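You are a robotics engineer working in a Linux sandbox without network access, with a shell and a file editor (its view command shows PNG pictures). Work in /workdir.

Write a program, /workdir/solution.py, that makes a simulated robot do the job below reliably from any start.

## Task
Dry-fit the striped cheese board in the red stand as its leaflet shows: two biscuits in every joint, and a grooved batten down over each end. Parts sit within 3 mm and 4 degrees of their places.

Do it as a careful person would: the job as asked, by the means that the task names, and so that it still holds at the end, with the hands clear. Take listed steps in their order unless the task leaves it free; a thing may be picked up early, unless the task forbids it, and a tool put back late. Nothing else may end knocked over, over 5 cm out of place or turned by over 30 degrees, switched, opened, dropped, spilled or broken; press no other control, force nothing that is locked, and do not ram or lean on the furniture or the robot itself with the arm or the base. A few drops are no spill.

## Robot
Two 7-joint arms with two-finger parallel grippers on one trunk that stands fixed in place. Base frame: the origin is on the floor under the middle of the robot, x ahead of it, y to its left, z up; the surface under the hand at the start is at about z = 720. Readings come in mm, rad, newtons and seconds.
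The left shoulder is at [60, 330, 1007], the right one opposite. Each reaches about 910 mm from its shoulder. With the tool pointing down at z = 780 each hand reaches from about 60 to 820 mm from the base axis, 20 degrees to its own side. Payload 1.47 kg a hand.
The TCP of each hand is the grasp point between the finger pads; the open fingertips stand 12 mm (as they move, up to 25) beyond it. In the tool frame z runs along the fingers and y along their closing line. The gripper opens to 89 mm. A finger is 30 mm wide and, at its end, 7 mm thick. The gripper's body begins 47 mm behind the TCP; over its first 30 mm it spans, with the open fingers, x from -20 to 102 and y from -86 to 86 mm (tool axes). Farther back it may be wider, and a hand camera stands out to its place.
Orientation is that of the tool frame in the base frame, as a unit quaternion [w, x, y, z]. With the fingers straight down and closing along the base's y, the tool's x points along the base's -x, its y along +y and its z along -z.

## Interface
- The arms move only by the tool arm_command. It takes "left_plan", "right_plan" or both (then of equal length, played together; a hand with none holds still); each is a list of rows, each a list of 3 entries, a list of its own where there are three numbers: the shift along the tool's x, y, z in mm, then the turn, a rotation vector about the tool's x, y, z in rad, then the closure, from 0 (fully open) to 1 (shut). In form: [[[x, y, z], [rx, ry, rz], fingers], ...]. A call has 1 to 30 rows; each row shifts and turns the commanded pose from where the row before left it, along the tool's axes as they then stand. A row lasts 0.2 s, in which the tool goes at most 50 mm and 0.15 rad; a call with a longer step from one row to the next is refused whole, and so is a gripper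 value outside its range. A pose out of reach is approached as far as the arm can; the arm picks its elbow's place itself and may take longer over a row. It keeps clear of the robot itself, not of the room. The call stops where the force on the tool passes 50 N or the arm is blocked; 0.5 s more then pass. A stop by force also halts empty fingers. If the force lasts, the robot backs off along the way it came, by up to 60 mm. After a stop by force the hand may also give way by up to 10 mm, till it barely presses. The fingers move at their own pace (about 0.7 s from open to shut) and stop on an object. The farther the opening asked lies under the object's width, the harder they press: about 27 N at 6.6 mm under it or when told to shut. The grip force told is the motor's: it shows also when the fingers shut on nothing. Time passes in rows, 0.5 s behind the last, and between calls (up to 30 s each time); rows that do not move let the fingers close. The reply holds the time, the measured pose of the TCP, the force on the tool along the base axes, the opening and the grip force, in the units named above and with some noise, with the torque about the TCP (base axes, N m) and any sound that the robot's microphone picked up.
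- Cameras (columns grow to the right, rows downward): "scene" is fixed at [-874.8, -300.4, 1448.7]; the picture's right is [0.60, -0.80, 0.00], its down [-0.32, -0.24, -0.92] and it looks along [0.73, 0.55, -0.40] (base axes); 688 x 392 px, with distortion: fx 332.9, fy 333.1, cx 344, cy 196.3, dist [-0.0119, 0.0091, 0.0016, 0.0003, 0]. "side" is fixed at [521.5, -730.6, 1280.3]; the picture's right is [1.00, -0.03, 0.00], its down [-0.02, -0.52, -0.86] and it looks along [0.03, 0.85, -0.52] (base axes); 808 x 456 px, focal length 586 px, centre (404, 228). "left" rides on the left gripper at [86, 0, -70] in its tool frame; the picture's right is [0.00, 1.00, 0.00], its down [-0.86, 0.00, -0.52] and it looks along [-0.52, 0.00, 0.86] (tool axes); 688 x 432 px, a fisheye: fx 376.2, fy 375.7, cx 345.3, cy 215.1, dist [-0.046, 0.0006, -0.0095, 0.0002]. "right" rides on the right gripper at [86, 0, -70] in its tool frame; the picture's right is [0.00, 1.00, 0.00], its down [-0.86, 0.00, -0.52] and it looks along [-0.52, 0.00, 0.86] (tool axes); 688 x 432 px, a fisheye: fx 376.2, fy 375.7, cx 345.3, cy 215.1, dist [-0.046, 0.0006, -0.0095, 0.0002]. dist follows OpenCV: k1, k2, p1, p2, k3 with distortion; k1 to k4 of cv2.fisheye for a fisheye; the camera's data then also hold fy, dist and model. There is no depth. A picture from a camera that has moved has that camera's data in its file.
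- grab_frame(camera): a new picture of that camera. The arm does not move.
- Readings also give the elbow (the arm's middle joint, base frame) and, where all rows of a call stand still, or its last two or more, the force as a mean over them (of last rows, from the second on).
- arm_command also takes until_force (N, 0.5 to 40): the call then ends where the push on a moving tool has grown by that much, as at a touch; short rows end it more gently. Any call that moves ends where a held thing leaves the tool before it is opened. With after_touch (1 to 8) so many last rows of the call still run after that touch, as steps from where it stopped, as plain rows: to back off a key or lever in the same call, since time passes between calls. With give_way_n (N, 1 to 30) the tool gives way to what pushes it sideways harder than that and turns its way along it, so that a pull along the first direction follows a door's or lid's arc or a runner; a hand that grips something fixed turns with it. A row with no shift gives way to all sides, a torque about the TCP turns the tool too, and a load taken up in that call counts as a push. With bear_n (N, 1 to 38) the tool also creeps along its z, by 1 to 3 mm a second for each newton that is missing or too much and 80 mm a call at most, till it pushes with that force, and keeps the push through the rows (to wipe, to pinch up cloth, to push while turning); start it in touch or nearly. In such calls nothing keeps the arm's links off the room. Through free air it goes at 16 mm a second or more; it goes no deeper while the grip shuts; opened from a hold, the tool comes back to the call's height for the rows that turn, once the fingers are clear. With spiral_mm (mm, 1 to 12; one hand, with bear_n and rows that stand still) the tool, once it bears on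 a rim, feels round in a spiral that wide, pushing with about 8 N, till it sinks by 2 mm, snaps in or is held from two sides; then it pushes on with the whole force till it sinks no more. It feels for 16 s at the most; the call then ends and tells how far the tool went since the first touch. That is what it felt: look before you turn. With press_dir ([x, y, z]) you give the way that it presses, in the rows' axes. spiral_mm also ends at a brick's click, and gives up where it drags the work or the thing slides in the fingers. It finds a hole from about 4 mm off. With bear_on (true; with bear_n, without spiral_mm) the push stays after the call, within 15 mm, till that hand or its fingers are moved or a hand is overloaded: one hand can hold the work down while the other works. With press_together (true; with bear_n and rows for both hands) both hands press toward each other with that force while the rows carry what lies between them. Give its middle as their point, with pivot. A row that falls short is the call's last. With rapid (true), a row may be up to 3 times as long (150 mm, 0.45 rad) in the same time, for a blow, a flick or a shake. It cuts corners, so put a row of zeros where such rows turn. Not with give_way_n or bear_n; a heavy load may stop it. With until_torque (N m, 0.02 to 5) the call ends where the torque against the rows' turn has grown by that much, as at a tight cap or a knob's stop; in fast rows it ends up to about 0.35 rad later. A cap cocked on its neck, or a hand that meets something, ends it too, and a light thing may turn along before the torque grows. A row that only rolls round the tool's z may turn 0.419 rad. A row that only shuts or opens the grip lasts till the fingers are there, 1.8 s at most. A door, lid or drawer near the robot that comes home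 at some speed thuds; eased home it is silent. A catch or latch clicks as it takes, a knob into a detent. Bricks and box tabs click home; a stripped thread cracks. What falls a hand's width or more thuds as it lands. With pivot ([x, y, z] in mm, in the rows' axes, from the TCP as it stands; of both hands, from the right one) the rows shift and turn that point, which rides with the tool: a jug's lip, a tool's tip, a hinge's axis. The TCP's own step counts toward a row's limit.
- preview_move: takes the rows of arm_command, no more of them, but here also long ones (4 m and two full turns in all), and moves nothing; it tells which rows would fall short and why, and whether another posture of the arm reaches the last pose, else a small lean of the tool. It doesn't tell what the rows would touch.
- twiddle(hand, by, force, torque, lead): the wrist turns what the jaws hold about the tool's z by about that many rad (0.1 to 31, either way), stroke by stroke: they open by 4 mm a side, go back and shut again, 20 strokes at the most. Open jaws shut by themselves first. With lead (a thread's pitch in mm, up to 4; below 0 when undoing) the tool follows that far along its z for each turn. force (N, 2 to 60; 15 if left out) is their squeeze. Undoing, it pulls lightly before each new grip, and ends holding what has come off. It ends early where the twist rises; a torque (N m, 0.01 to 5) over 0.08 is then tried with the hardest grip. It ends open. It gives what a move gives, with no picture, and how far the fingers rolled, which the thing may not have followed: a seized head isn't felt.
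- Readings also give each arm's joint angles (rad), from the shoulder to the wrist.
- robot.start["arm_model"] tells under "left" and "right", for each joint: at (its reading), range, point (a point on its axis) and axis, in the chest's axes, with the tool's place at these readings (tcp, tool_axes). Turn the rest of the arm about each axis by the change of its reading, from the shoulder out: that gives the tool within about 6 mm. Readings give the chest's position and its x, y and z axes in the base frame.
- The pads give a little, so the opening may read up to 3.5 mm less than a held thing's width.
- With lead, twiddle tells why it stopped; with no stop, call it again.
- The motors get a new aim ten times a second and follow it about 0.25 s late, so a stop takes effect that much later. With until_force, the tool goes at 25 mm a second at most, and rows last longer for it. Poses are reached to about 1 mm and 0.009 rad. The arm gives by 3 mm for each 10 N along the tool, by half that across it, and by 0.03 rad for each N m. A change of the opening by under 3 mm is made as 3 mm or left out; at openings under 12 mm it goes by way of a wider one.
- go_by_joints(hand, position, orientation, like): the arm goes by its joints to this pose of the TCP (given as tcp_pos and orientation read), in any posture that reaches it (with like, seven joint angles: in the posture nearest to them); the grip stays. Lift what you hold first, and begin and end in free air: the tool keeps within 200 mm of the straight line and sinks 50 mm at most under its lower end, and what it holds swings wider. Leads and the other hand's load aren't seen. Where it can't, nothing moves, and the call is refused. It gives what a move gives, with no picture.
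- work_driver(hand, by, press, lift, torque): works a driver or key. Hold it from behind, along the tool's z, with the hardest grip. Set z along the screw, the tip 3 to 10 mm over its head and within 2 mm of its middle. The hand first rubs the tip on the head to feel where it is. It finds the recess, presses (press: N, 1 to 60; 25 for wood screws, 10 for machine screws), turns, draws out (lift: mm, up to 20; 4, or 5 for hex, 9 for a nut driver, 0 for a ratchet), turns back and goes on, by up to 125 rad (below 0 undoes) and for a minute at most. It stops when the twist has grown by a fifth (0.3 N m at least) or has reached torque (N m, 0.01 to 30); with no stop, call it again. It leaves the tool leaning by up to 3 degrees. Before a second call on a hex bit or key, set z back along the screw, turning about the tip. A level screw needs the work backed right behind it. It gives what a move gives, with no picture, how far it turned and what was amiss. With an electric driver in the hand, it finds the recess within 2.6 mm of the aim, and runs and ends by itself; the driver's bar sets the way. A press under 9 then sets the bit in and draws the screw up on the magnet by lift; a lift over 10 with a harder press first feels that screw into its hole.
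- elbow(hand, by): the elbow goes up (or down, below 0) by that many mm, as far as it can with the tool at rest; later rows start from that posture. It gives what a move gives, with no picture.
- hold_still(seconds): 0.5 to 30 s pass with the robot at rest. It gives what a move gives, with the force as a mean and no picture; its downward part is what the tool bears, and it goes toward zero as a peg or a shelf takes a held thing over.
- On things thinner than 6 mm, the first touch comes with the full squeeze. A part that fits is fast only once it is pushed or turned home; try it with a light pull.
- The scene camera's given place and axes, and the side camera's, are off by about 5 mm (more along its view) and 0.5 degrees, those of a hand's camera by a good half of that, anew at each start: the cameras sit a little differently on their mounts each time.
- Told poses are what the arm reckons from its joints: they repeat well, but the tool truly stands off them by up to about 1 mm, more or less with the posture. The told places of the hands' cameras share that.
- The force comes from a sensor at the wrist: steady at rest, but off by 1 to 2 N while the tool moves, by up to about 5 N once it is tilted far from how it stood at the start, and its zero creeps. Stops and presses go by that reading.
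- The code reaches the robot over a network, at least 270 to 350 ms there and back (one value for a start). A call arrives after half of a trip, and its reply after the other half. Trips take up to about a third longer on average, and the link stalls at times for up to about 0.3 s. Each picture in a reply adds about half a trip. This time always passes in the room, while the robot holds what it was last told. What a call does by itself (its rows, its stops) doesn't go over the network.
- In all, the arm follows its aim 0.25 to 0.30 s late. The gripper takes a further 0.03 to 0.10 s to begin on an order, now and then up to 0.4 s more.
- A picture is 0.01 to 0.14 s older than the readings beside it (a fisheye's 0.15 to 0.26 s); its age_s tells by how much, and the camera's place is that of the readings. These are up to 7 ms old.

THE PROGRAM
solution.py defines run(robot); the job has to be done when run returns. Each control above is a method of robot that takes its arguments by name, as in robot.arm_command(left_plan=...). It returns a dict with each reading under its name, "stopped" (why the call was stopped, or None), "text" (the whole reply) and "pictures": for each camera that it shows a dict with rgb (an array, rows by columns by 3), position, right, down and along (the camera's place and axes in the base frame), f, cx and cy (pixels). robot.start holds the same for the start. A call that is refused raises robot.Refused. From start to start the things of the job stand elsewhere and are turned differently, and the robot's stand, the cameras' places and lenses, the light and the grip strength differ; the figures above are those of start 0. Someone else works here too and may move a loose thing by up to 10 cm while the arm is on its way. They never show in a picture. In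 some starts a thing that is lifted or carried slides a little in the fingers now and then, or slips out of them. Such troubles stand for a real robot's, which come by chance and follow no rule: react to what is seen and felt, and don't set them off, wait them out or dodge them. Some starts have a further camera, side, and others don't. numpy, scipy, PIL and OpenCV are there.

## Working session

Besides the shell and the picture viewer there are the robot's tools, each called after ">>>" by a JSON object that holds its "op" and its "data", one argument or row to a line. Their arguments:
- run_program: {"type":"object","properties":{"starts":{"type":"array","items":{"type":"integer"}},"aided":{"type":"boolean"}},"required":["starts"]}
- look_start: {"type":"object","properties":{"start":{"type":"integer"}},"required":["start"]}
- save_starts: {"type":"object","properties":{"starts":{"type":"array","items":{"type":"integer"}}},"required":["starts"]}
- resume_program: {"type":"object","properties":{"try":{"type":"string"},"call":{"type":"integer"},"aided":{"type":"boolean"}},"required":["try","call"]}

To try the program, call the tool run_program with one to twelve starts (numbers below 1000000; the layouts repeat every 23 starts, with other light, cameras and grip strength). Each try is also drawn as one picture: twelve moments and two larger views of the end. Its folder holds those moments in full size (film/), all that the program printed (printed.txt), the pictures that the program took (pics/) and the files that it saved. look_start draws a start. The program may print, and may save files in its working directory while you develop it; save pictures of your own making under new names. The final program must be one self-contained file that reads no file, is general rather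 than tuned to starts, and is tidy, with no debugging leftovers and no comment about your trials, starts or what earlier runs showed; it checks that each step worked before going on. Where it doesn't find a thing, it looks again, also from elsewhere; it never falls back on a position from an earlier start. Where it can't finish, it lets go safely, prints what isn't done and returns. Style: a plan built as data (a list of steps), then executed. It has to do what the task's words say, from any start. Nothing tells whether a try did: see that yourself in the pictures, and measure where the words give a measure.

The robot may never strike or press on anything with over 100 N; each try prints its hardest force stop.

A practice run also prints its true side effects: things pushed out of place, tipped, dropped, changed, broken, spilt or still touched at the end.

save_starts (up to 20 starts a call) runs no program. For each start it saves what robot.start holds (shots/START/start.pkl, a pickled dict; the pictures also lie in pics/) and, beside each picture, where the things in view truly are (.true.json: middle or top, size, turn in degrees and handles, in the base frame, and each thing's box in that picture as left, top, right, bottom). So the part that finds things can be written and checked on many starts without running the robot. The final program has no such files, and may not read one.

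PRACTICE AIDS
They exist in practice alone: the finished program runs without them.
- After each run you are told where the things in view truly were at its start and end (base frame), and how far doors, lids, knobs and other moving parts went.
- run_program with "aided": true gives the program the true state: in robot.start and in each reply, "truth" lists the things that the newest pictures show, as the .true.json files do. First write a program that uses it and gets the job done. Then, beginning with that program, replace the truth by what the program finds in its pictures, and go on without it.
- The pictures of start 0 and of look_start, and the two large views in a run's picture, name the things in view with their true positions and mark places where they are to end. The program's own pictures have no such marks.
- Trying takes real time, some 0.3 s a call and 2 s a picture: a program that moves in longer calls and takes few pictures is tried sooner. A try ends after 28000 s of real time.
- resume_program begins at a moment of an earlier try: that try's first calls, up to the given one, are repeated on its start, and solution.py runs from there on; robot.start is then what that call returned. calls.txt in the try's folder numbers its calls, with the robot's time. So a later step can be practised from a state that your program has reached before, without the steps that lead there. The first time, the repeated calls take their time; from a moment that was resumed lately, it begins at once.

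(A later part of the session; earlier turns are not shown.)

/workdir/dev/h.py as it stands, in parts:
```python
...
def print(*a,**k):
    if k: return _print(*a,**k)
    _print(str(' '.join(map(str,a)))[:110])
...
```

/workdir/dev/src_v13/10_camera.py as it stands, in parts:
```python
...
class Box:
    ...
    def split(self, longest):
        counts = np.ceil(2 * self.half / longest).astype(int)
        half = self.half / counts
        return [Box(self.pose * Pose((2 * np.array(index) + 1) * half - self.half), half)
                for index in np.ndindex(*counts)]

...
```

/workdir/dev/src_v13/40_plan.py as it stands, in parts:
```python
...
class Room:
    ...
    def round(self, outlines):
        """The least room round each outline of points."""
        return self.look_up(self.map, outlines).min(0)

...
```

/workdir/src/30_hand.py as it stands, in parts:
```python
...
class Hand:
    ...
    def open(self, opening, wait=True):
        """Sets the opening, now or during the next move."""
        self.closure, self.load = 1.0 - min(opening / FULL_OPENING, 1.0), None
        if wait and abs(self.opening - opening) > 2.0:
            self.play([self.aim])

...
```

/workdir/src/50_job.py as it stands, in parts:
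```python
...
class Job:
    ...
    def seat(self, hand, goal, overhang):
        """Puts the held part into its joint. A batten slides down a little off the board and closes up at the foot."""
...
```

```bash
cd /workdir; cat src/16_parts.py; cat dev/tight.py; cat dev/h.py; ls runs/045_start95 runs/045_start95/pics | head -120; grep -n "biscuit" runs/045_start95/printed.txt | head -40
```

```text
# ---------------------------------------------------------------- the parts and the leaflet

@dataclass(eq=False)
class Kind:
    """A kind of part and how it is handled."""
    name: str
    wood: str
    shape: Shape
    symmetries: tuple  # the axes about which a half turn leaves it the same
    leans: tuple  # of the tool toward its far end, in degrees, best first
    spots: tuple  # for the fingertips, best first: how far along it and how far down its sides
    slack_axis: int  # about which it may be tilted a little as it goes in
    travel: float  # how far it goes down into its joint
    push: float  # the force that seats it, in N

    @property
    def outline(self):
        """Its shape without what tells its sides apart."""
        return BATTEN_OUTLINE if self.shape is BATTEN_SHAPE else self.shape


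def stave_kind(name, wood, symmetries):
    spots = tuple((along, 19.0) for along in (0, -15, 15, -30, 30, -45))
    return Kind(name, wood, STAVE_SHAPE, symmetries, (38, 44, 50, 56, 30), spots, 0, POCKET[2], 8.0)


BOTTOM_STAVE = stave_kind("slotted walnut stave", "walnut", (2,))
TOP_STAVE = stave_kind("plain walnut stave", "walnut", (2,))
MAPLE_STAVE = stave_kind("maple stave", "maple", (0, 1, 2))
CHERRY_STAVE = stave_kind("cherry stave", "cherry", (0, 1, 2))
OVAL_BISCUIT = Kind("biscuit", "beech", BISCUIT_SHAPE, (0, 1, 2), (40, 46, 52, 58, 32, 24), ((3, 9.0),),
                    0, BISCUIT[2] / 2, 4.0)
GROOVED_BATTEN = Kind("batten", "oak", BATTEN_SHAPE, (0,), (42, 36, 48, 54, 30, 60, 68), ((-2, 48), (-2, 60), (-2, 72)),
                      2, BATTEN[2], 8.0)


@dataclass(eq=False)
class Part:
    kind: Kind
    pose: Pose
    free: bool = False  # not in a rack, holder or joint
    fallen: bool = False  # not upright

    @property
    def box(self):
        return self.kind.shape.box(self.pose)

    @property
    def floor(self):
        """The height from which it is in sight."""
        return 2.0 + (BENCH_Z if self.free else HOLDER_Z if self.kind is GROOVED_BATTEN else BENCH_Z + RACK[2] - 1.0)

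    def carried(self, frame):
        return Part(self.kind, frame * self.pose)

    def twins(self, axis):
        """Its pose, and that after a half turn about this axis if it would look the same then."""
        return [self.pose, *[self.pose.half_turned(axis)] * (axis in self.kind.symmetries)]


@dataclass(eq=False)
class Step:
    """One step of the leaflet: a part, at its place in the stand's axes."""
    name: str
    part: Part


def leaflet_steps():
    steps, floor = [], STAND[2] / 2 - POCKET[2]
    for level, kind in enumerate((BOTTOM_STAVE, MAPLE_STAVE, CHERRY_STAVE, MAPLE_STAVE, TOP_STAVE)):
        joint = floor + level * STAVE[2]
        for end, way in (("left", 1), ("right", -1)) if level else ():
            biscuit = Part(OVAL_BISCUIT, Pose([way * SLOT_OFFSET, 0, joint]))
            steps.append(Step(f"{end} biscuit of joint {level}", biscuit))
        steps.append(Step(f"stave {level + 1}, the {kind.name}", Part(kind, Pose([0, 0, joint + STAVE[2] / 2]))))
    batten = Pose([-(STAVE[0] + BATTEN[0]) / 2 - BATTEN_PLAY, 0, floor + BATTEN[2] / 2])
    for end, yaw in (("right", 0.0), ("left", math.pi)):
        steps.append(Step(f"{end} batten", Part(GROOVED_BATTEN, Pose(R=turn(UP * yaw)) * batten)))
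    return steps



TOLERANCE.update({STAVE_SHAPE:0.9,BISCUIT_SHAPE:1.1,BATTEN_SHAPE:0.9})
_wrap(Job,'set_right',None,lambda j,step,part,offset:_log('SETRIGHT',part.kind.name,offset))


# ======== dev harness: logging only
import pickle as _pk, time as _time, traceback as _tb
np.set_printoptions(precision=1,suppress=True,linewidth=200)
_LOG=None; _N={'call':0,'pic':0,'t':0.0,'img':0}; _FITS=[]; _TR={}
def _log(*a):
    print('%4d %6.1f'%(_N['call'],_N['t']),*a,file=_LOG,flush=True)
def _d(pose,ref):
    d=ref.inverse()*pose; return 'd%s r%s'%(d.p,(1000*Rotation.from_matrix(d.R).as_rotvec()).round())
class _Robot:
    def __init__(s,r): s._r=r; s.start=r.start; s.Refused=r.Refused
    def __getattr__(s,name):
        f=getattr(s._r,name)
        def g(**k):
            d=f(**k); _N['call']+=1; _N['t']=d.get('time_s',_N['t'])
            if name=='grab_frame':
                _N['pic']=_N['call']; _N['truth']=d.get('truth'); _TR[_N['call']]=d.get('truth')
            if d.get('stopped') or 'ound' in d['text'] : _log('   !',name,{a:b for a,b in k.items() if 'plan' not in a},str(d.get('stopped'))[:70],[l for l in d['text'].split('\n') if 'ound' in l])
            return d
        return g
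def _wrap(obj,name,after=None,before=None):
    f=obj[name] if isinstance(obj,dict) else getattr(obj,name)
    def g(*a,**k):
        if before: before(*a,**k)
        try: r=f(*a,**k)
        except Mishap as e:
            if not getattr(e,'seen',0): _log('   MISHAP in',name,e); e.seen=1
            raise
        if after: after(r,*a,**k)
        return r
    if isinstance(obj,dict): obj[name]=g
    else: setattr(obj,name,g)
_SH={id(STAND_SHAPE):'stand',id(STAND_RIM):'stand',id(STAVE_SHAPE):'stave',id(BISCUIT_SHAPE):'biscuit',id(BATTEN_SHAPE):'batten',id(BATTEN_END):'batten',id(BATTEN_RIM):'batten',id(BATTEN_OUTLINE):'batten'}
def _after_locate(r,views,shape,guess,slack,leeway,floor=BENCH_Z+2,whole=True):
    if _N.get('quiet'): return
    v=views[0]
    T=_N.get('truth') or []; T=T.get('things',T) if isinstance(T,dict) else T
    T=sorted([t for t in T if isinstance(t,dict) and _SH[id(shape)] in t.get('name','') and 'centre' in t],key=lambda t:np.linalg.norm(t['centre']-r[0].p))
    tr=' TRUE%s err%s yaw%s tilt%s'%(np.array(T[0]['centre']).astype(int),r[0].p-T[0]['centre'],T[0].get('yaw'),T[0].get('tilt')) if T else ''
    _log('      fit',_SH[id(shape)],'pic',getattr(v,'n',None),_d(r[0],guess),'q%.2f'%r[1],tr)
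    _FITS.append(dict(n=getattr(v,'n',None),cam=(v.camera.p,v.camera.R),clear=cv2.imencode('.png',np.minimum(v.clear/2,255).astype(np.uint8))[1],shape=_SH[id(shape)],guess=(guess.p,guess.R),pose=(r[0].p,r[0].R),q=r[1],slack=slack,leeway=leeway,floor=floor))
_wrap(globals(),'locate',_after_locate)
def _tag(r,h,*a,**k): r.n=_N['pic']
_wrap(Hand,'view',_tag)
def _st(t):
    s=stance_of(t,0); return '%s az%d pi%d le%d'%(s[:3],*np.degrees(s[3:]).round())
_wrap(Hand,'travel',lambda r,h,goal,*a,**k:_log('    travel',h.side,_st(h.tool),'miss %.1f'%h.miss(h.aim),'q',h.joints))
_wrap(Hand,'settle',lambda r,h,goal,*a,**k:_log('    settle',h.tool.p-goal.p,'miss %.1f'%h.miss(goal),'f',h.force))
_wrap(Hand,'feel',lambda r,h,goal,*a,**k:_log('    feel',r,h.tool.p-goal.p,'f',h.force,'w',h.opening))
_wrap(Hand,'shut',lambda r,h,*a,**k:_log('    shut w',h.opening,'f',h.force,'err',h.tool.p-h.aim.p))
_wrap(Hand,'play')
_wrap(Hand,'take_posture',lambda r,h,like,o:_log('    posture',h.side,h.joints,'like',like))
_wrap(Job,'lower',lambda r,*a,**k:_log('   lower -> %.1f'%r))
_wrap(Job,'see_fitted',lambda r,j,*a,**k:_log('   check',r and (r[0].p-r[1].p)@j.stand.R))
_wrap(Job,'check'); _wrap(Job,'put_back',None,lambda j,h:_log('PUTBACK'))
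_wrap(Job,'recover',None,lambda j:_log('RECOVER',j.active.side,_st(j.active.tool),'w',j.active.opening))
_wrap(Job,'take_aim',lambda r,j,hold,step:_log('   aim',(r[0].pose.p-hold.part.pose.p)@j.stand.R,'%.0f'%(1000*turn_between(hold.part.pose.R,r[0].pose.R)[2]),'over %.1f'%r[1]))
_wrap(Job,'fit',None,lambda j,step:_log('STEP',step.name))
_wrap(Job,'set_aside',None,lambda j,part,step:_log('ASIDE',part.kind.name,part.pose.p))
_wrap(Job,'take',None,lambda j,hold:_log('  take',hold.part.kind.name,hold.part.pose.p,'yaw %.1f'%np.degrees(hold.part.pose.yaw),hold.grip.hand.side,'tilt',hold.tilt))
def _true(kind,p):
    T=_N.get('truth') or []; T=T.get('things',T) if isinstance(T,dict) else T
    T=sorted([t for t in T if isinstance(t,dict) and _SH[id(kind.shape)] in t.get('name','') and 'centre' in t],key=lambda t:np.linalg.norm(t['centre']-p))
    return ' TRUE%s err%s yaw%s tilt%s'%(np.array(T[0]['centre']).astype(int),p-T[0]['centre'],T[0].get('yaw'),T[0].get('tilt')) if T else ''
def _pp(part): return '%s %s up%s yaw%d'%(part.kind.name[:8],part.pose.p,part.pose.R[2].round(2).tolist(),np.degrees(part.pose.yaw))+_true(part.kind,part.pose.p)
_ST=[]
def _keep(tag,views,shape,pose,wooden,**k):
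    _ST.append(dict(tag=tag,call=_N['call'],views=[dict(n=v.n,cam=(v.camera.p,v.camera.R),bench=v.bench,clear=cv2.imencode('.png',np.minimum(v.clear/2,255).astype(np.uint8))[1]) for v in views],shape=_SH[id(shape)],pose=pose and (pose.p,pose.R),wooden=[(b.pose.p,b.pose.R,b.half) for b in wooden],**k))
_wrap(StrayWood,'sharpened',lambda r,s,shape,guess:(_keep('sharp',s.raw,shape,r,s.wooden,guess=(guess.p,guess.R)),_log('   sharpened',_d(r,guess),'like %.2f'%s.likeness(shape,r))))
_wrap(globals(),'locate_offered',lambda r,views,shape,exp:(_keep('offer',views,shape,r,[],guess=(exp.p,exp.R)),_log('   offered',_d(r,exp),'%.2f'%mean_edge_strength(views,shape,r))))
_wrap(Job,'drag',lambda r,j,hold,shift:_log('  DRAGGED',shift,_pp(hold.part)))
_swinit=StrayWood.__init__
def _sw(s,views,wooden,*a): _swinit(s,views,wooden,*a); s.raw=views; s.wooden=wooden
StrayWood.__init__=_sw
_wrap(StrayWood,'find',lambda r,s,shape,area:(_keep('find',s.raw,shape,r[0],s.wooden,area=np.packbits(area),q=r[1]),_log('   find',_SH[id(shape)],r[0] and r[0].p,'like %.2f'%r[1])))
_wrap(Job,'study',lambda r,j,part:_log('  STUDIED',_pp(part)))
_wrap(Job,'see_offered',lambda r,j,g,grip:_log('  OFFERED',r,_pp(g.held())))
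_wrap(Job,'take_over',lambda r,j,g,grip:_log('  TAKEN OVER')); _wrap(Job,'retrieve')
_wrap(Job,'set_down',lambda r,*a,**k:_log('  SETDOWN',_pp(r)))
def _sv(r,j):
    _N['quiet']=0; _log('SURVEY stand',j.stand.p,'%.1f'%np.degrees(j.stand.yaw),[(p.kind.name[:3]+'F'*int(p.fallen),p.pose.p.round().tolist(),round(np.degrees(p.pose.yaw))) for p in j.loose])
_wrap(Job,'survey',_sv,lambda j:_N.update(quiet=1))
_run=run
_print=print
def print(*a,**k):
    if k: return _print(*a,**k)
    _print(str(' '.join(map(str,a)))[:110])
def run(robot):
    global _LOG
    _LOG=open('log.txt','w')
    try: _run(_Robot(robot))
    except Exception: _log(_tb.format_exc()); print(_tb.format_exc()[-600:])
    print('calls',_N['call'],'t',_N['t'])
    _pk.dump(_ST,open('strays.pkl','wb')); _pk.dump(_FITS,open('fits.pkl','wb')); _pk.dump(_TR,open('truth.pkl','wb'))
runs/045_start95:
calls.txt
film
film.png
fits.pkl
log.txt
pics
printed.txt
solution.py
strays.pkl
truth.pkl

runs/045_start95/pics:
000_left.json
000_left.png
000_right.json
000_right.png
000_scene.json
000_scene.png
000_side.json
000_side.png
006_left.json
006_left.png
008_left.json
008_left.png
012_right.json
012_right.png
015_right.json
015_right.png
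018_right.json
018_right.png
022_left.json
022_left.png
026_right.json
026_right.png
029_right.json
029_right.png
035_right.json
035_right.png
043_right.json
043_right.png
045_right.json
045_right.png
048_right.json
048_right.png
050_right.json
050_right.png
057_right.json
057_right.png
074_right.json
074_right.png
076_right.json
076_right.png
085_right.json
085_right.png
087_right.json
087_right.png
092_left.json
092_left.png
094_left.json
094_left.png
097_left.json
097_left.png
099_left.json
099_left.png
103_right.json
103_right.png
105_right.json
105_right.png
108_right.json
108_right.png
110_right.json
110_right.png
112_right.json
112_right.png
117_right.json
117_right.png
119_right.json
119_right.png
122_left.json
122_left.png
125_left.json
125_left.png
127_left.json
127_left.png
130_left.json
130_left.png
133_right.json
133_right.png
136_right.json
136_right.png
138_right.json
138_right.png
140_right.json
140_right.png
143_right.json
143_right.png
152_right.json
152_right.png
154_right.json
154_right.png
157_left.json
157_left.png
159_left.json
159_left.png
162_left.json
162_left.png
164_left.json
164_left.png
167_right.json
167_right.png
169_right.json
169_right.png
172_right.json
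172_right.png
177_right.json
177_right.png
179_right.json
179_right.png
185_right.json
1:fit left biscuit of joint 1: the right hand did not get the biscuit (opening 0.0)
2:fit left biscuit of joint 1: the biscuit is not seen in its place
3:fit left biscuit of joint 1: the biscuit has left the right hand
```

```bash
cd /workdir; awk '/STEP left biscuit of joint 1/,/STEP stave 2/' runs/045_start95/log.txt | cut -c1-200 | head -150
```

```text
  34   79.9 STEP left biscuit of joint 1
  35   86.6     travel right [ 682.6 -338.5  798.3] az-90 pi0 le40 miss 0.8 q [ 1.   1.5 -1.4  1.4  0.7  1.2  1.4]
  36   86.6       fit biscuit pic 36 d[-2.2  1.1  0.9] r[-0. -0.  2.] q0.50 
  37   88.6     travel right [ 680.8 -368.8  784.4] az-90 pi0 le40 miss 1.0 q [ 1.   1.5 -1.4  1.4  0.8  1.1  1.3]
  38   88.6       fit biscuit pic 38 d[ 0.8 -0.3  2.3] r[-0.  0. -2.] q1.00 
  38   88.6   take biscuit [ 681.1 -381.8  737.3] yaw -89.9 right tilt 0
  39   90.9     feel False [-0.2  0.8 -0.4] f [-0.7  1.4  0. ] w 16.3
  40   92.4     shut w 4.0 f [-1.   1.2  0.1] err [-0.2  0.7  0. ]
  42   99.8     travel right [ 725.6 -160.5  847.6] az90 pi0 le40 miss 1.2 q [-0.   0.9  0.2  1.2  0.7  1.1 -1.8]
  43   99.8       fit biscuit pic 43 d[ 1.   0.8 -0. ] r[-0.  0.  2.] q1.00 
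  43   99.8       fit stave pic 43 d[13.3  1.8 -0.3] r[0. 0. 8.] q0.67 
  43   99.8       fit stave pic 43 d[13.4  1.8 -0.3] r[0. 0. 8.] q0.67 
  43   99.8    aim [13.3  1.2  0. ] 7 over 0.0
  45  103.9     settle [-0.1 -0.1 -0.4] miss 0.6 f [ 0.1 -1.1  0. ]
  46  106.3    ! arm_command {'until_force': 4.0} stopped in row 8 (right hand): the force on the tool changed by as muc []
  46  106.3     feel True [ 0.7 -0.  12.1] f [-0.1 -1.2 -0.1] w 4.0
  46  106.3    lower -> 6.1
  48  109.3     settle [-0.3 -0.2  0.2] miss 0.6 f [-0.1 -1.3 -0.2]
  49  111.0    ! arm_command {'until_force': 4.0} stopped in row 4 (right hand): the force on the tool changed by as muc []
  49  111.0     feel True [ 0.3 -0.2 15.4] f [ 0.4 -1.4  0.2] w 4.0
  49  111.0    lower -> 9.3
  52  115.7     settle [0.1 0.  0.3] miss 0.7 f [ 0.2 -1.4 -0.2]
  53  117.4    ! arm_command {'until_force': 4.0} stopped in row 5 (right hand): the force on the tool changed by as muc []
  53  117.4     feel True [-0.  -0.2 11.4] f [-0.2 -1.5  0. ] w 4.0
  53  117.4    lower -> 5.3
  56  121.9     travel right [633.2 -97.5 828. ] az90 pi0 le40 miss 0.4 q [-0.   0.6  0.3  1.7  0.8  0.8 -1.9]
  57  121.9       fit stave pic 57 d[-1.1  2.2  0.4] r[-0.  0.  4.] q0.67 
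  57  121.9       fit stave pic 57 d[-1.1  2.2  0.4] r[-0.  0.  4.] q0.67 
  57  121.9       fit biscuit pic 57 d[ 4.5  1.2 -0. ] r[-1. -1.  1.] q0.44 
  57  121.9    check [ 4.5  1.2 -0. ]
  58  124.2     travel right [678.3 -97.7 828.2] az90 pi0 le40 miss 0.4 q [-0.   0.8  0.2  1.5  0.7  0.9 -1.8]
  59  124.2       fit stave pic 59 d[-0.2  2.  -0. ] r[-0.  0.  2.] q0.83 
  59  124.2       fit stave pic 59 d[-0.2  2.  -0. ] r[-0.  0.  2.] q0.83 
  59  124.2       fit biscuit pic 59 d[ 1.2  1.  -0. ] r[-18.   2.  -0.] q0.50 
  59  124.2    check [ 1.2  1.  -0. ]
  59  124.2 SETRIGHT biscuit [ 4.5  1.2 -0. ]
  60  126.5     travel right [722.1 -60.8 810.1] az91 pi0 le40 miss 1.1 q [ 0.1  1.   0.2  1.2  0.6  1.  -1.7]
  61  128.4     feel False [0.4 0.3 0.3] f [ 0.1 -1.1  0. ] w 16.1
  62  129.8    MISHAP in shut the right hand did not get the biscuit (opening 0.0)
  62  129.8 RECOVER right [723.  -60.7 792.9] az91 pi0 le40 w 0.0
  65  137.2     travel right [ 581.6 -350.8 1019.6] az0 pi0 le42 miss 2.0 q [-0.3 -0.2  0.2  2.5  0.3  0.2 -0.3]
  67  140.1     travel right [ 580.5 -120.8 1020.4] az0 pi0 le42 miss 1.2 q [-0.8 -0.2  1.2  2.3 -0.3  0.3  0.7]
  71  147.2     travel left [ 579.9  400.5 1019.8] az0 pi0 le42 miss 0.9 q [-0.2 -0.2  0.   2.4  0.4  0.2 -0.5]
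  73  150.1     travel left [ 578.8  170.2 1020.4] az0 pi0 le42 miss 1.9 q [-0.6 -0.3  0.9  2.4 -0.2  0.2  0.5]
  75  160.3     travel left [ 689.5  330.1 1010.2] az0 pi0 le36 miss 1.1 q [-0.8  0.2  0.8  2.  -0.3  0.4  0.2]
  77  163.6     travel left [518.4  59.7 980.3] az0 pi0 le30 miss 2.1 q [-0.6 -0.1  1.1  2.2 -0.3  0.5  0.8]
  80  169.9     travel right [ 691.  -249.9 1039.5] az0 pi0 le36 miss 1.3 q [-0.4  0.2  0.6  1.9 -0.4  0.5  0.4]
  82  172.6     travel right [ 521.  -251.2  979.8] az0 pi0 le30 miss 1.8 q [-0.3 -0.4  0.5  2.5  0.2  0.4  0.1]
  83  172.6    find biscuit [727.  -34.1 742.4] like 0.41
  83  172.6 SURVEY stand [725.5 -99.8 730. ] 90.1 [('che', [809.0, -43.0, 737.0], 86), ('pla', [746.0, 223.0, 737.0], 4), ('map', [704.0, 111.0, 737.0], 176), ('map', [716.0, 160.0, 737.0], 3), ('bis'
  83  172.6 STEP left biscuit of joint 1
  84  181.4     travel right [633.6 -98.1 828.5] az90 pi0 le40 miss 0.9 q [-0.   0.6  0.3  1.7  0.8  0.8 -1.9]
  85  181.4       fit stave pic 85 d[ 3.8  1.9 -0. ] r[-0.  0.  3.] q0.83 
  85  181.4       fit stave pic 85 d[ 3.8  1.9 -0. ] r[-0.  0.  3.] q0.83 
  85  181.4       fit biscuit pic 85 d[4.7 1.  0. ] r[  0. -42.  -5.] q0.38 
  85  181.4    check None
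  86  183.7     travel right [678.2 -98.1 827.7] az90 pi0 le40 miss 0.8 q [-0.   0.8  0.2  1.5  0.7  0.9 -1.9]
  87  183.7       fit stave pic 87 d[3.5 2.2 0.4] r[-0.  0.  1.] q1.00 
  87  183.7       fit stave pic 87 d[3.5 2.2 0.4] r[-0.  0.  1.] q1.00 
  87  183.7       fit biscuit pic 87 d[ 4.3  1.  -0.1] r[15. -1. -0.] q0.00 
  87  183.7    check None
  88  185.8     travel right [655.2 -98.3 827.7] az90 pi0 le40 miss 1.1 q [-0.   0.7  0.3  1.6  0.7  0.9 -1.9]
  89  185.8       fit stave pic 89 d[10.3  2.2  0.4] r[-0. -0.  2.] q0.50 
  89  185.8       fit stave pic 89 d[-0.   2.3  0.6] r[-0. -0.  2.] q1.00 
  89  185.8       fit biscuit pic 89 d[-1.6 -0.5 -0.3] r[ 4. -6. -2.] q0.38 
  89  185.8    check None
  89  185.8    MISHAP in check the biscuit is not seen in its place
  89  185.8 RECOVER right [655.2 -98.3 827.7] az90 pi0 le40 w 15.6
  92  193.5     travel right [ 581.2 -350.7 1019.3] az1 pi0 le42 miss 2.2 q [-0.4 -0.2  0.3  2.5  0.4  0.2 -0.4]
  94  196.4     travel right [ 580.6 -120.8 1020.3] az0 pi0 le42 miss 1.2 q [-0.9 -0.3  1.3  2.3 -0.   0.3  0.5]
  97  201.9     travel left [ 580.1  400.3 1020.2] az0 pi0 le42 miss 0.5 q [-0.4 -0.2  0.3  2.4  0.6  0.2 -0.6]
  99  204.8     travel left [ 579.   169.4 1019.9] az0 pi0 le42 miss 1.4 q [-0.8 -0.4  1.1  2.4  0.2  0.2  0.2]
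 101  215.4     travel left [ 690.   329.6 1009.8] az0 pi0 le36 miss 0.6 q [-1.   0.3  1.1  2.  -0.6  0.4  0.4]
 103  218.7     travel left [518.9  59.4 979.9] az0 pi0 le30 miss 1.9 q [-0.8 -0.3  1.4  2.3  0.1  0.5  0.6]
 106  225.0     travel right [ 691.  -250.  1039.3] az0 pi0 le36 miss 1.4 q [-0.5  0.2  0.7  1.9 -0.4  0.5  0.4]
 108  227.8     travel right [ 521.  -251.4  979.8] az1 pi0 le30 miss 2.3 q [-0.4 -0.4  0.6  2.5  0.3  0.4  0. ]
 109  227.8    find biscuit [728.9 -66.8 742.3] like 0.38
 109  227.8 SURVEY stand [725.5 -99.8 730. ] 90.1 [('che', [808.0, -43.0, 737.0], 87), ('pla', [747.0, 222.0, 737.0], 4), ('map', [703.0, 109.0, 737.0], 176), ('map', [717.0, 160.0, 737.0], 3), ('bis'
 109  227.8 STEP left biscuit of joint 1
 110  236.5     travel right [633.6 -98.3 827.5] az90 pi0 le40 miss 1.3 q [-0.1  0.6  0.4  1.7  0.7  0.8 -1.9]
 111  236.5       fit stave pic 111 d[ 3.9  2.1 -0. ] r[-0.  0.  3.] q0.83 
 111  236.5       fit stave pic 111 d[ 3.9  2.1 -0. ] r[-0.  0.  3.] q0.83 
 111  236.5       fit biscuit pic 111 d[4.5 1.5 0.7] r[  3. -19.   0.] q0.50 
 111  236.5    check [4.5 1.5 0.7]
 112  238.8     travel right [677.8 -98.5 827.6] az90 pi0 le40 miss 1.3 q [-0.1  0.8  0.3  1.5  0.6  0.9 -1.8]
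 113  238.8       fit stave pic 113 d[-4.8  2.4  0.5] r[ 0. -0. -1.] q0.67 
 113  238.8       fit stave pic 113 d[-5.   2.4  0.6] r[ 0. -0. -1.] q0.71 
 113  238.8       fit biscuit pic 113 d[3.8 1.2 1.1] r[ 12. -28.  -2.] q0.38 
 113  238.8    check None
 114  241.0     travel right [655.3 -98.  827.8] az90 pi0 le40 miss 0.9 q [-0.1  0.7  0.3  1.6  0.7  0.8 -1.9]
 115  241.0       fit stave pic 115 d[12.1  2.2  0.4] r[-0. -0. -0.] q0.67 
 115  241.0       fit stave pic 115 d[12.   2.2  0.4] r[-0. -0. -0.] q0.67 
 115  241.0       fit biscuit pic 115 d[ 4.8  0.5 -0.4] r[11. 42.  4.] q0.62 
 115  241.0    check [ 4.8  0.4 -0.4]
 115  241.0 SETRIGHT biscuit [4.5 1.5 0.7]
 116  243.3     travel right [722.6 -56.3 809.7] az90 pi0 le40 miss 0.4 q [ 0.   1.   0.3  1.2  0.5  0.9 -1.7]
 117  245.2     feel False [ 0.3 -0.1 -0.6] f [ 0.2 -1.2 -0.4] w 16.3
 118  246.4     shut w 3.1 f [ 0.4 -1.1 -0.1] err [ 0.4 -0.2 -0.3]
 119  247.7    ! arm_command {} stopped in row 1 (right hand): the held thing left the tool; the comma []
 119  247.7    MISHAP in play the biscuit has left the right hand
 119  247.7 RECOVER right [722.7 -56.4 797.7] az90 pi0 le40 w 0.0
 122  254.7     travel right [ 579.2 -349.3 1019.9] az0 pi0 le42 miss 1.4 q [-0.4 -0.3  0.4  2.5  0.4  0.2 -0.4]
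 124  257.7     travel right [ 579.6 -119.1 1020.1] az0 pi0 le42 miss 1.3 q [-0.9 -0.3  1.3  2.3 -0.1  0.3  0.5]
 127  263.2     travel left [ 579.8  399.6 1019.5] az0 pi0 le42 miss 1.4 q [-0.5 -0.2  0.4  2.4  0.7  0.2 -0.7]
 129  266.1     travel left [ 578.1  169.4 1020. ] az0 pi0 le42 miss 2.7 q [-0.9 -0.4  1.2  2.4  0.4  0.2  0.1]
 131  277.1     travel left [ 688.9  328.1 1010.4] az0 pi0 le36 miss 2.8 q [-2.2 -0.3  2.1  2.   0.5  0.4 -0.4]
 133  280.4     travel left [517.5  59.8 979.4] az0 pi0 le30 miss 3.2 q [-0.8 -0.4  1.4  2.3  0.2  0.5  0.5]
 136  286.7     travel right [ 689.8 -249.5 1039.6] az0 pi0 le36 miss 1.0 q [-0.6  0.2  0.7  1.9 -0.4  0.5  0.4]
 138  289.4     travel right [ 519.7 -249.6  979.6] az0 pi0 le30 miss 0.8 q [-0.4 -0.4  0.6  2.5  0.2  0.4  0. ]
 139  289.4    find biscuit None like 0.00
 139  289.4 SURVEY stand [725.5 -99.8 730. ] 90.1 [('che', [807.0, -44.0, 737.0], 87), ('pla', [746.0, 222.0, 737.0], 4), ('map', [704.0, 111.0, 737.0], 176), ('map', [717.0, 159.0, 737.0], 3), ('bis'
 139  289.4 STEP left biscuit of joint 1
 140  297.3     travel right [632.5 -96.9 827.7] az90 pi0 le40 miss 1.5 q [-0.1  0.6  0.4  1.7  0.7  0.8 -1.9]
 141  297.3       fit stave pic 141 d[4.  2.2 0.1] r[-0.  0.  2.] q0.83 
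 141  297.3       fit stave pic 141 d[3.9 2.2 0.1] r[-0.  0.  2.] q0.83 
 141  297.3       fit biscuit pic 141 d[ 0.7 -0.3 -0.4] r[12. 50.  3.] q0.62 
 141  297.3    check [ 0.7 -0.3 -0.4]
 141  297.3 STEP right biscuit of joint 1
 144  304.6     posture right [-0.1 -0.3 -0.1  2.1 -0.   0.9 -0.2] like [-0.1 -0.3 -0.1  2.1  0.   0.9 -0.2]
 145  308.2     travel right [ 682.2 -248.9  798.1] az-90 pi0 le40 miss 0.5 q [ 0.3  0.9  0.2  1.2 -0.8  1.4  2.2]
 146  308.2       fit biscuit pic 146 d[1.8 0.5 0.7] r[-0. -0. -3.] q0.50 
 147  310.2     travel right [ 679.9 -283.5  784.6] az-90 pi0 le40 miss 1.3 q [ 0.2  0.9  0.1  1.3 -0.8  1.3  2.2]
 148  310.2       fit biscuit pic 148 d[0.2 0.1 2.2] r[1. 0. 5.] q1.00 
 148  310.2   take biscuit [ 680.5 -295.8  737.3] yaw -90.2 right tilt 0
 149  312.6     feel False [ 0.  -0.1 -0.4] f [-1.   1.6 -0.3] w 15.6
 150  313.8     shut w 4.0 f [-1.   1.5  0. ] err [ 0.   0.  -0.2]
 152  321.2     travel right [ 725.2 -160.9  847.3] az90 pi0 le40 miss 0.9 q [-0.6  1.4  1.4  1.2 -0.7  1.1 -1.2]
 153  321.2       fit biscuit pic 153 d[-0.1 -0.1  0.3] r[ 0.  0. -0.] q0.50 
 153  321.2       fit stave pic 153 d[2.9 2.6 0.3] r[ 0. -0.  4.] q0.95 
 153  321.2       fit stave pic 153 d[2.9 2.6 0.3] r[ 0. -0.  4.] q0.95 
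 153  321.2    aim [ 2.9  1.6 -0. ] 4 over 0.0
 156  326.6     settle [-0.2  0.3  0.3] miss 0.9 f [ 0.  -1.2 -0.6]
 157  329.8    ! arm_command {'until_force': 4.0} stopped in row 11 (right hand): the force on the tool changed by as mu []
 157  329.8     feel True [0.2 0.5 3.8] f [ 0.1 -0.6  0.4] w 4.0
 157  329.8    lower -> -2.2
 160  334.6     travel right [ 632.6 -194.4  827.5] az90 pi0 le40 miss 1.7 q [-1.   1.4  1.4  1.8 -0.7  0.9 -1.1]
 161  334.6       fit stave pic 161 d[ 1.5 -0.6  0.3] r[  0.  -0. -14.] q0.31 
 161  334.6       fit stave pic 161 d[-1.9  3.  -2. ] r[-0.  1.  6.] q0.58 
 161  334.6       fit biscuit pic 161 d[ 5.1  1.1 -0.5] r[-29.   8.  -1.] q1.00 
 161  334.6    check [ 5.1  1.1 -0.5]
 162  336.9     travel right [ 677.9 -194.8  827.8] az90 pi0 le40 miss 1.7 q [-0.9  1.4  1.4  1.5 -0.7  1.  -1.2]
 163  336.9       fit stave pic 163 d[ 4.4 -1.   0.2] r[ -0.   0. -13.] q0.42 
 163  336.9       fit stave pic 163 d[ 4.5  3.5 -0.5] r[ 0. -0.  7.] q0.83 
 163  336.9       fit biscuit pic 163 d[-1.5  0.5  0.1] r[5. 3. 2.] q1.00 
 163  336.9    check [-1.6  0.5  0.1]
 163  336.9 SETRIGHT biscuit [ 5.1  1.1 -0.5]
 164  339.2     travel right [ 722.2 -158.1  809. ] az90 pi0 le40 miss 1.6 q [-0.6  1.4  1.3  1.2 -0.7  1.1 -1.2]
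 165  341.0     feel False [-0.6 -0.8 -0.4] f [-0.3 -1.1 -0.6] w 16.1
 166  342.2     shut w 4.0 f [-0.1 -0.9 -0.2] err [-0.5 -0.6  0. ]
 170  348.0     settle [ 0.2 -0.2  0.3] miss 0.4 f [ 0.4 -0.8 -0.4]
```

```bash
cd /workdir; cat dev/fits.py dev/lib.py dev/joints.py | head -150; ls -d runs/0[2-4]* | sed 's/_start.*//' | uniq -c; for r in runs/0[2-4]*; do [ -f $r/fits.pkl ] && echo -n "$(basename $r) "; done
```

```text
# dev/fits.py RUN i j ... : overlays of logged fits ; importable helpers
exec(open('/workdir/dev/env.py').read())
SH={'stand':STAND_SHAPE,'stave':STAVE_SHAPE,'biscuit':BISCUIT_SHAPE,'batten':BATTEN_SHAPE}
def loadfits(run):
    d=glob.glob(f'/workdir/runs/{run}')[0]; F=pickle.load(open(d+'/fits.pkl','rb')); fs=runpics(d)
    calls=[int(l.split()[0]) for l in open(d+'/calls.txt') if 'grab_frame' in l]
    own=sorted(pickle.load(open(d+'/truth.pkl','rb')))
    if len(own)<len(calls): calls=own; fs=fs[-len(own):]
    for f in F:
        f['file']=fs[calls.index(f['n'])] if f['n'] in calls else None
    return F
def fview(f):
    v=View(loadpic(f['file']),Pose(*f['cam'])); 
    if 'clear' in f: c=cv2.imdecode(f['clear'],0).astype(np.float32); v.clear=np.where(c==255,np.inf,2*c).astype(np.float32)
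    else: v.clear=np.where(np.unpackbits(f['hidden']).reshape(v.clear.shape),80,np.inf).astype(np.float32)
    return v
def crop(im,v,p,s,w=600,h=700):
    u=v.project(p)*s; x=int(np.clip(u[0]-w/2,0,im.shape[1]-w)); y=int(np.clip(u[1]-h/2,0,max(0,im.shape[0]-h))); return im[y:y+h,x:x+w]
def overlay(F,n,s=2,w=500,h=860):
    im=None
    for f in F:
        if f['n']==n:
            v=fview(f); im=draw(v,Pose(*f['pose']),SH[f['shape']],im,s=s,floor=f['floor']); p=f['pose'][0]
    im=crop(im,v,p,s,w,h).copy(); cv2.putText(im,str(n),(5,20),0,.7,(255,255,0),2); return im
if __name__=='__main__':
    F=loadfits(sys.argv[1]); s=int(os.environ.get('S',2))
    save(hst([overlay(F,int(n),s,int(os.environ.get('W',450)),int(os.environ.get('H',860))) for n in sys.argv[2:]]),'a')
import json, pickle, numpy as np, cv2
from PIL import Image
from scipy.spatial.transform import Rotation as Rot
def loadpic(path):
    path=path.replace('.png','')
    p=json.load(open(path+'.json')); p['rgb']=np.array(Image.open(path+'.png').convert('RGB'))
    for k in('position','right','down','along','dist'):
        if k in p: p[k]=np.array(p[k],float)
    return p
def project(p,X):
    X=np.asarray(X,float)-p['position']
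    R=np.array([p['right'],p['down'],p['along']])
    c=X@R.T
    if p.get('model')=='fisheye':
        r=np.hypot(c[...,0],c[...,1])+1e-9; th=np.arctan2(r,c[...,2]); k=p['dist']; t2=th*th
        d=th*(1+t2*(k[0]+t2*(k[1]+t2*(k[2]+t2*k[3]))))/r
        return np.stack([p['cx']+p['f']*d*c[...,0],p['cy']+p['fy']*d*c[...,1]],-1)
    return np.stack([p['cx']+p['f']*c[...,0]/c[...,2],p['cy']+p.get('fy',p['f'])*c[...,1]/c[...,2]],-1)
def ortho(p,z,x0,x1,y0,y1,s=2.0):
    # picture right = +y, down = +x
    xs=x0+np.arange(int((x1-x0)*s))/s; ys=y0+np.arange(int((y1-y0)*s))/s
    X,Y=np.meshgrid(xs,ys,indexing='ij')
    uv=project(p,np.stack([X,Y,np.full_like(X,z)],-1)).astype(np.float32)
    return cv2.remap(p['rgb'],uv[...,0],uv[...,1],cv2.INTER_CUBIC)
def grid(im,x0,y0,s,step=50):
    im=im.copy()
    h,w=im.shape[:2]
    for x in np.arange(np.ceil(x0/step)*step,x0+h/s,step):
        r=int(round((x-x0)*s)); cv2.line(im,(0,r),(12,r),(255,255,0),1); im[r,::6]=(255,255,0); cv2.putText(im,'%g'%x,(14,r+4),0,0.4,(255,255,0),1)
    for y in np.arange(np.ceil(y0/step)*step,y0+w/s,step):
        c=int(round((y-y0)*s)); im[::6,min(c,w-1)]=(255,255,0); cv2.putText(im,'%g'%y,(c-10,12),0,0.4,(255,255,0),1)
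    return im
def save(im,name): Image.fromarray(im).save('/workdir/pics/'+name+'.png')
def plane(p,o,u,v,ur,vr,s):
    # columns along u, rows along v
    us=ur[0]+np.arange(int((ur[1]-ur[0])*s))/s; vs=vr[0]+np.arange(int((vr[1]-vr[0])*s))/s
    X=np.array(o,float)+us[None,:,None]*np.array(u,float)+vs[:,None,None]*np.array(v,float)
    uv=project(p,X).astype(np.float32)
    return cv2.remap(p['rgb'],uv[...,0],uv[...,1],cv2.INTER_CUBIC)
def ticks(im,ur,vr,s,step=10):
    im=im.copy(); h,w=im.shape[:2]
    for a in np.arange(np.ceil(ur[0]/step)*step,ur[1],step):
        c=int(round((a-ur[0])*s)); im[::8,min(c,w-1)]=(0,255,255); cv2.putText(im,'%g'%a,(c-10,10),0,0.35,(255,255,0),1)
    for a in np.arange(np.ceil(vr[0]/step)*step,vr[1],step):
        r=int(round((a-vr[0])*s)); im[min(r,h-1),::8]=(0,255,255); cv2.putText(im,'%g'%a,(0,r+4),0,0.35,(255,255,0),1)
    return im
def pl(p,o,u,v,ur,vr,s,step=10): return ticks(plane(p,o,u,v,ur,vr,s),ur,vr,s,step)
def vst(ims):
    w=max(i.shape[1] for i in ims); return np.vstack([np.pad(i,((0,2),(0,w-i.shape[1]),(0,0))) for i in ims])
def hst(ims):
    h=max(i.shape[0] for i in ims); return np.hstack([np.pad(i,((0,h-i.shape[0]),(0,2),(0,0))) for i in ims])
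def rp(run,n):
    import glob
    return loadpic(sorted(glob.glob('/workdir/runs/%03d_*/pics/%03d_*.png'%(run,n)))[0])
# montage of the last close picture of each joint with both biscuits in: python3 dev/joints.py RUN starts...
import json,glob,sys,numpy as np,cv2
from PIL import Image, ImageDraw
run=sys.argv[1]; starts=sys.argv[2:]
rows=[]
for s in starts:
    P=[]
    for f in sorted(glob.glob(f'runs/{run}_start{s}/pics/*.json')):
        d=json.load(open(f))
        if d.get('model')=='fisheye': P.append((f,d))
    # the stand: from the two bearing pictures
    b=[d for f,d in P if abs(d['position'][2]-974)<12 and abs(d['along'][0])<0.05][:2]
    x0=np.mean([d['position'][0] for d in b]); y0=np.mean([d['position'][1] for d in b])
    row=[]
    for j in range(4):
        z=761+34*j+11.5
        c=[]
        for f,d in P:
            p=np.array(d['position']); a=np.array(d['along'])
            t=(z-p[2])/a[2]; q=p+t*a
            if abs(t-170)<8 and abs(abs(q[1]-y0)-48)<12 and 35<x0-q[0]<100: c.append((f,d))
        if not c: row.append(Image.new('RGB',(380,130))); continue
        f,d=c[-1]; im=cv2.cvtColor(cv2.imread(f[:-5]+'.png'),cv2.COLOR_BGR2RGB)
        # virtual pinhole looking at the joint
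        p=np.array(d['position']); Y,X=np.meshgrid(np.linspace(y0+100,y0-100,380),np.linspace(x0+34,x0-34,130))
        W=np.stack([X,Y,np.full_like(X,z-10)],-1)-p
        C=W@np.array([d['right'],d['down'],d['along']]).T
        K=np.array([[d['f'],0,d['cx']],[0,d['fy'],d['cy']],[0,0,1]])
        uv=cv2.fisheye.distortPoints((C[...,:2]/C[...,2:]).reshape(-1,1,2),K,np.array(d['dist'])).reshape(130,380,2).astype(np.float32)
        t=Image.fromarray(cv2.remap(im,uv[...,0],uv[...,1],cv2.INTER_CUBIC)); ImageDraw.Draw(t).text((2,2),f'{s} j{j+1} {f.split("/")[-1][:-5]}',fill='yellow'); row.append(t)
    rows.append(row)
M=Image.new('RGB',(4*382,132*len(rows)))
for i,r in enumerate(rows):
    for j,t in enumerate(r): M.paste(t,(j*382,i*132))
M.save('pics/m.png')
      3 runs/020
      3 runs/021
      1 runs/022
      4 runs/023
      4 runs/024
      4 runs/025
      8 runs/026
      1 runs/027
      1 runs/028
      1 runs/029
     10 runs/030
     12 runs/031
     12 runs/032
      1 runs/033
      1 runs/034
     12 runs/035
     12 runs/036
     12 runs/037
     12 runs/038
     12 runs/039
      1 runs/040
      1 runs/041
      1 runs/042
      1 runs/043
      1 runs/044
      4 runs/045
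020_start1 020_start4 020_start6 021_start1 021_start4 021_start6 023_start2 023_start7 023_start8 023_start9 024_start2 024_start7 024_start8 024_start9 025_start12 025_start24 025_start29 025_start33 026_start12 026_start29 026_start31 026_start32 026_start34 026_start35 026_start37 026_start39 027_start35 028_start35 029_start35 030_start25 030_start27 030_start29 030_start35 030_start39 030_start44 030_start45 030_start47 030_start48 030_start50 031_start51 031_start52 031_start53 031_start54 031_start55 031_start56 031_start57 031_start58 031_start59 031_start60 031_start61 031_start62 032_start54 032_start57 032_start63 032_start64 032_start65 032_start66 032_start67 032_start68 032_start69 032_start70 032_start71 032_start72 033_start66 034_start57 035_start73 035_start74 035_start75 035_start76 035_start77 035_start78 035_start79 035_start80 035_start88 035_start89 035_start92 035_start95 036_start111 036_start81 036_start82 036_start83 036_start84 036_start85 036_start86 036_start87 036_start90 036_start91 036_start93 036_start94 041_start122 042_start122 043_start122 044_start122 045_start111 045_start64 045_start84 045_start95 
```

```bash
cd /workdir; cat dev/env.py; cat > dev/t70.py <<'E'
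import pickle,glob,numpy as np
rows=[]
for d in sorted(glob.glob('runs/03[0-6]*'))+sorted(glob.glob('runs/045*')):
    try: F=pickle.load(open(d+'/fits.pkl','rb'))
    except Exception: continue
    by={}
    for i,f in enumerate(F):
        if f['shape']=='stave' and abs(f['slack'][0]-14)<.01: by.setdefault(f['n'],[]).append((i,f))
    for n,fs in by.items():
        i,f=max(fs,key=lambda t:t[1]['q'])
        dd=(f['pose'][0]-f['guess'][0])@f['guess'][1]
        rows.append((d.split('/')[1],n,i,round((f['guess'][0][2]-745)/34),*dd,f['q']))
a=np.array([r[3:] for r in rows]); print(len(a))
for l in range(5):
    b=a[a[:,0]==l]; print(l,len(b),np.percentile(abs(b[:,1]),[50,90,99]).round(1),(abs(b[:,1])>2.5).sum(),np.percentile(abs(b[:,2]),[50,90,99]).round(1))
for r in rows:
    if abs(r[4])>2.5: print(r[:4],np.round(r[4:],2))
pickle.dump(rows,open('/tmp/seat.pkl','wb'))
E
python3 dev/t70.py; S=2 W=700 H=860 python3 dev/fits.py 045_start95 43 153
```

```text
import sys,glob,pickle,json,os,time; sys.path.insert(0,'/workdir/dev')
from lib import *
np.set_printoptions(precision=2,suppress=True,linewidth=170)
exec(compile(''.join(open(f).read() for f in sorted(glob.glob('/workdir/src/*.py'))),'sol','exec'))
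def q2R(q): return Rotation.from_quat([q[1],q[2],q[3],q[0]]).as_matrix()
def runpics(d): return [f for f in sorted(glob.glob(d+'/pics/*.png'),key=lambda f:int(os.path.basename(f).split('_')[0])) if not os.path.basename(f).startswith('000')]
def base(view,s=2):
    im=view.rgb.copy(); im[...,2]+=40*np.isfinite(view.clear)
    return cv2.resize(np.clip(im,0,255).astype(np.uint8),None,fx=s,fy=s,interpolation=cv2.INTER_CUBIC)
def draw(view,pose,shape,im=None,s=2,c=(0,255,0),floor=722):
    if im is None: im=base(view,s)
    pieces=shape.edges(view,pose,floor)
    a=view.project(pose.to_base(pieces[:,0]-.6*pieces[:,1])); b=view.project(pose.to_base(pieces[:,0]+.6*pieces[:,1]))
    for i in range(len(a)):
        cv2.line(im,tuple((((a[i]+.5)*s-.5)*16).astype(int)),tuple((((b[i]+.5)*s-.5)*16).astype(int)),c,1,cv2.LINE_AA,4)
    return im
def truth(s):
    seen={}
    for f in glob.glob(f'/workdir/shots/{s}/pics/*.true.json'):
        for t in json.load(open(f))['things']: seen[(t['name'],tuple(t['centre']))]=t
    return list(seen.values())
def told(p): return Pose(p['position'],Rotation.from_matrix(np.array([p['right'],p['down'],p['along']]).T).as_matrix())
def mkview(pic,tool,mount,w):
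    v=View(pic,tool*mount); v.tool=tool
    return v.behind([b.grown(0.7).carried(tool) for b in finger_boxes(w)])
def logviews(d,n=None):
    y0,log,tr=pickle.load(open('/workdir/runs/'+d+'/log.pkl','rb')); fs=runpics('/workdir/runs/'+d)
    R=[(s,loadpic(f),Pose(rd[s+'_tcp_pos'],q2R(rd[s+'_orientation']))) for f,(s,rd,_) in list(zip(fs,log))[:n]]
    M={h:calibrate_mount([p for s,p,_ in R if s==h][:2])[0] for h in('left','right')}
    return [mkview(p,t,M[s],88.8) for s,p,t in R]
def show(tag,pose,ref,q):
    d=ref.inverse()*pose; print(tag,'d',d.p,'mrad',(1000*Rotation.from_matrix(d.R).as_rotvec()).round(0),'q %.2f'%q)
749
0 160 [ 0.6  3.8 12.6] 24 [0.4 1.9 3.4]
1 163 [0.5 1.5 2.6] 2 [0.4 1.2 2.9]
2 140 [0.5 1.5 2.1] 0 [0.4 1.1 1.6]
3 152 [0.4 1.4 3.1] 5 [0.3 1.1 2. ]
4 134 [ 1.1  3.  13.1] 22 [0.7 1.8 3.9]
('030_start25', 271, 106, 4) [-3.27  0.35 -0.1   1.  ]
('030_start47', 309, 141, 4) [ 2.74  0.64 -0.31  1.  ]
('031_start57', 386, 146, 4) [ 8.74  3.56 -0.32  0.53]
('031_start57', 499, 205, 4) [13.09  0.24 -0.2   0.83]
('031_start57', 606, 253, 4) [-2.82  0.34 -0.16  0.83]
('032_start66', 325, 167, 4) [ 2.7   2.02 -0.52  1.  ]
('032_start66', 399, 191, 4) [-11.81   3.85   0.1    0.5 ]
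('032_start66', 465, 214, 4) [-13.1    3.64   0.15   0.67]
('032_start66', 527, 237, 4) [-12.59   3.63   0.93   0.89]
('032_start66', 597, 259, 4) [-9.99  3.3   1.56  0.67]
('032_start66', 663, 283, 4) [-15.2    3.46  -1.85   1.  ]
('032_start69', 352, 169, 4) [2.88 0.26 0.37 1.  ]
('033_start66', 35, 38, 4) [3.95 1.08 0.47 1.  ]
('035_start75', 295, 176, 4) [2.75 1.14 2.22 1.  ]
('035_start78', 96, 36, 1) [-3.05 -0.    1.74  1.  ]
('035_start89', 116, 42, 0) [-5.17 -0.09 -0.15  1.  ]
('035_start95', 50, 14, 0) [14.83  1.56  0.18  0.62]
('036_start81', 95, 36, 1) [-3.06 -0.01 -0.53  1.  ]
('036_start81', 203, 84, 3) [-2.93 -0.86 -0.66  1.  ]
('036_start81', 211, 86, 3) [-3.07 -0.86  0.16  1.  ]
('036_start81', 220, 92, 3) [-3.23 -0.57 -0.22  1.  ]
('036_start81', 228, 94, 3) [-2.76 -0.69 -0.08  1.  ]
('036_start81', 230, 97, 3) [-3.17 -0.64  0.22  1.  ]
('036_start81', 261, 131, 4) [-3.45 -0.96 -0.11  0.97]
('036_start82', 468, 193, 4) [-3.01  2.35  0.63  0.96]
('036_start83', 454, 254, 4) [-12.23   1.26  -1.58   0.8 ]
('036_start85', 404, 210, 4) [3.45 0.79 0.11 1.  ]
('036_start90', 317, 177, 4) [2.83 0.46 0.29 1.  ]
('036_start93', 295, 171, 4) [ 2.66 -0.63 -0.48  1.  ]
('036_start94', 306, 177, 4) [ 3.8   0.34 -0.93  1.  ]
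('045_start84', 125, 22, 0) [-3.45 -0.01 -0.98  1.  ]
('045_start84', 127, 25, 0) [-3.84  0.2  -0.03  1.  ]
('045_start84', 137, 31, 0) [ 3.02 -0.99 -0.28  0.7 ]
('045_start84', 145, 33, 0) [-3.96 -1.27  0.33  0.93]
('045_start84', 147, 36, 0) [-3.63 -1.31  0.1   0.78]
('045_start84', 157, 39, 0) [-4.06 -0.87  0.1   0.97]
('045_start84', 159, 42, 0) [-4.28 -0.82 -0.23  0.88]
('045_start84', 171, 45, 0) [-4.37 -0.64  0.04  0.92]
('045_start84', 181, 54, 0) [-4.14  0.55 -0.06  1.  ]
('045_start95', 43, 20, 0) [13.35  1.76 -0.27  0.67]
('045_start95', 85, 28, 0) [ 3.79  1.91 -0.01  0.83]
('045_start95', 87, 31, 0) [3.53 2.18 0.42 1.  ]
('045_start95', 111, 37, 0) [ 3.9   2.07 -0.02  0.83]
('045_start95', 113, 41, 0) [-5.    2.44  0.56  0.71]
('045_start95', 115, 43, 0) [12.05  2.23  0.41  0.67]
('045_start95', 141, 46, 0) [3.96 2.17 0.12 0.83]
('045_start95', 153, 52, 0) [2.86 2.59 0.27 0.95]
('045_start95', 163, 58, 0) [ 4.52  3.46 -0.51  0.83]
('045_start95', 175, 61, 0) [-3.32  4.45  0.69  0.5 ]
('045_start95', 177, 64, 0) [ 3.72  2.31 -2.07  0.89]
('045_start95', 189, 67, 0) [-4.38  3.37 -0.08  0.5 ]
('045_start95', 198, 75, 0) [ 9.73  2.16 -0.69  0.83]
('045_start95', 570, 325, 4) [-2.78  0.5   0.12  0.92]
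```

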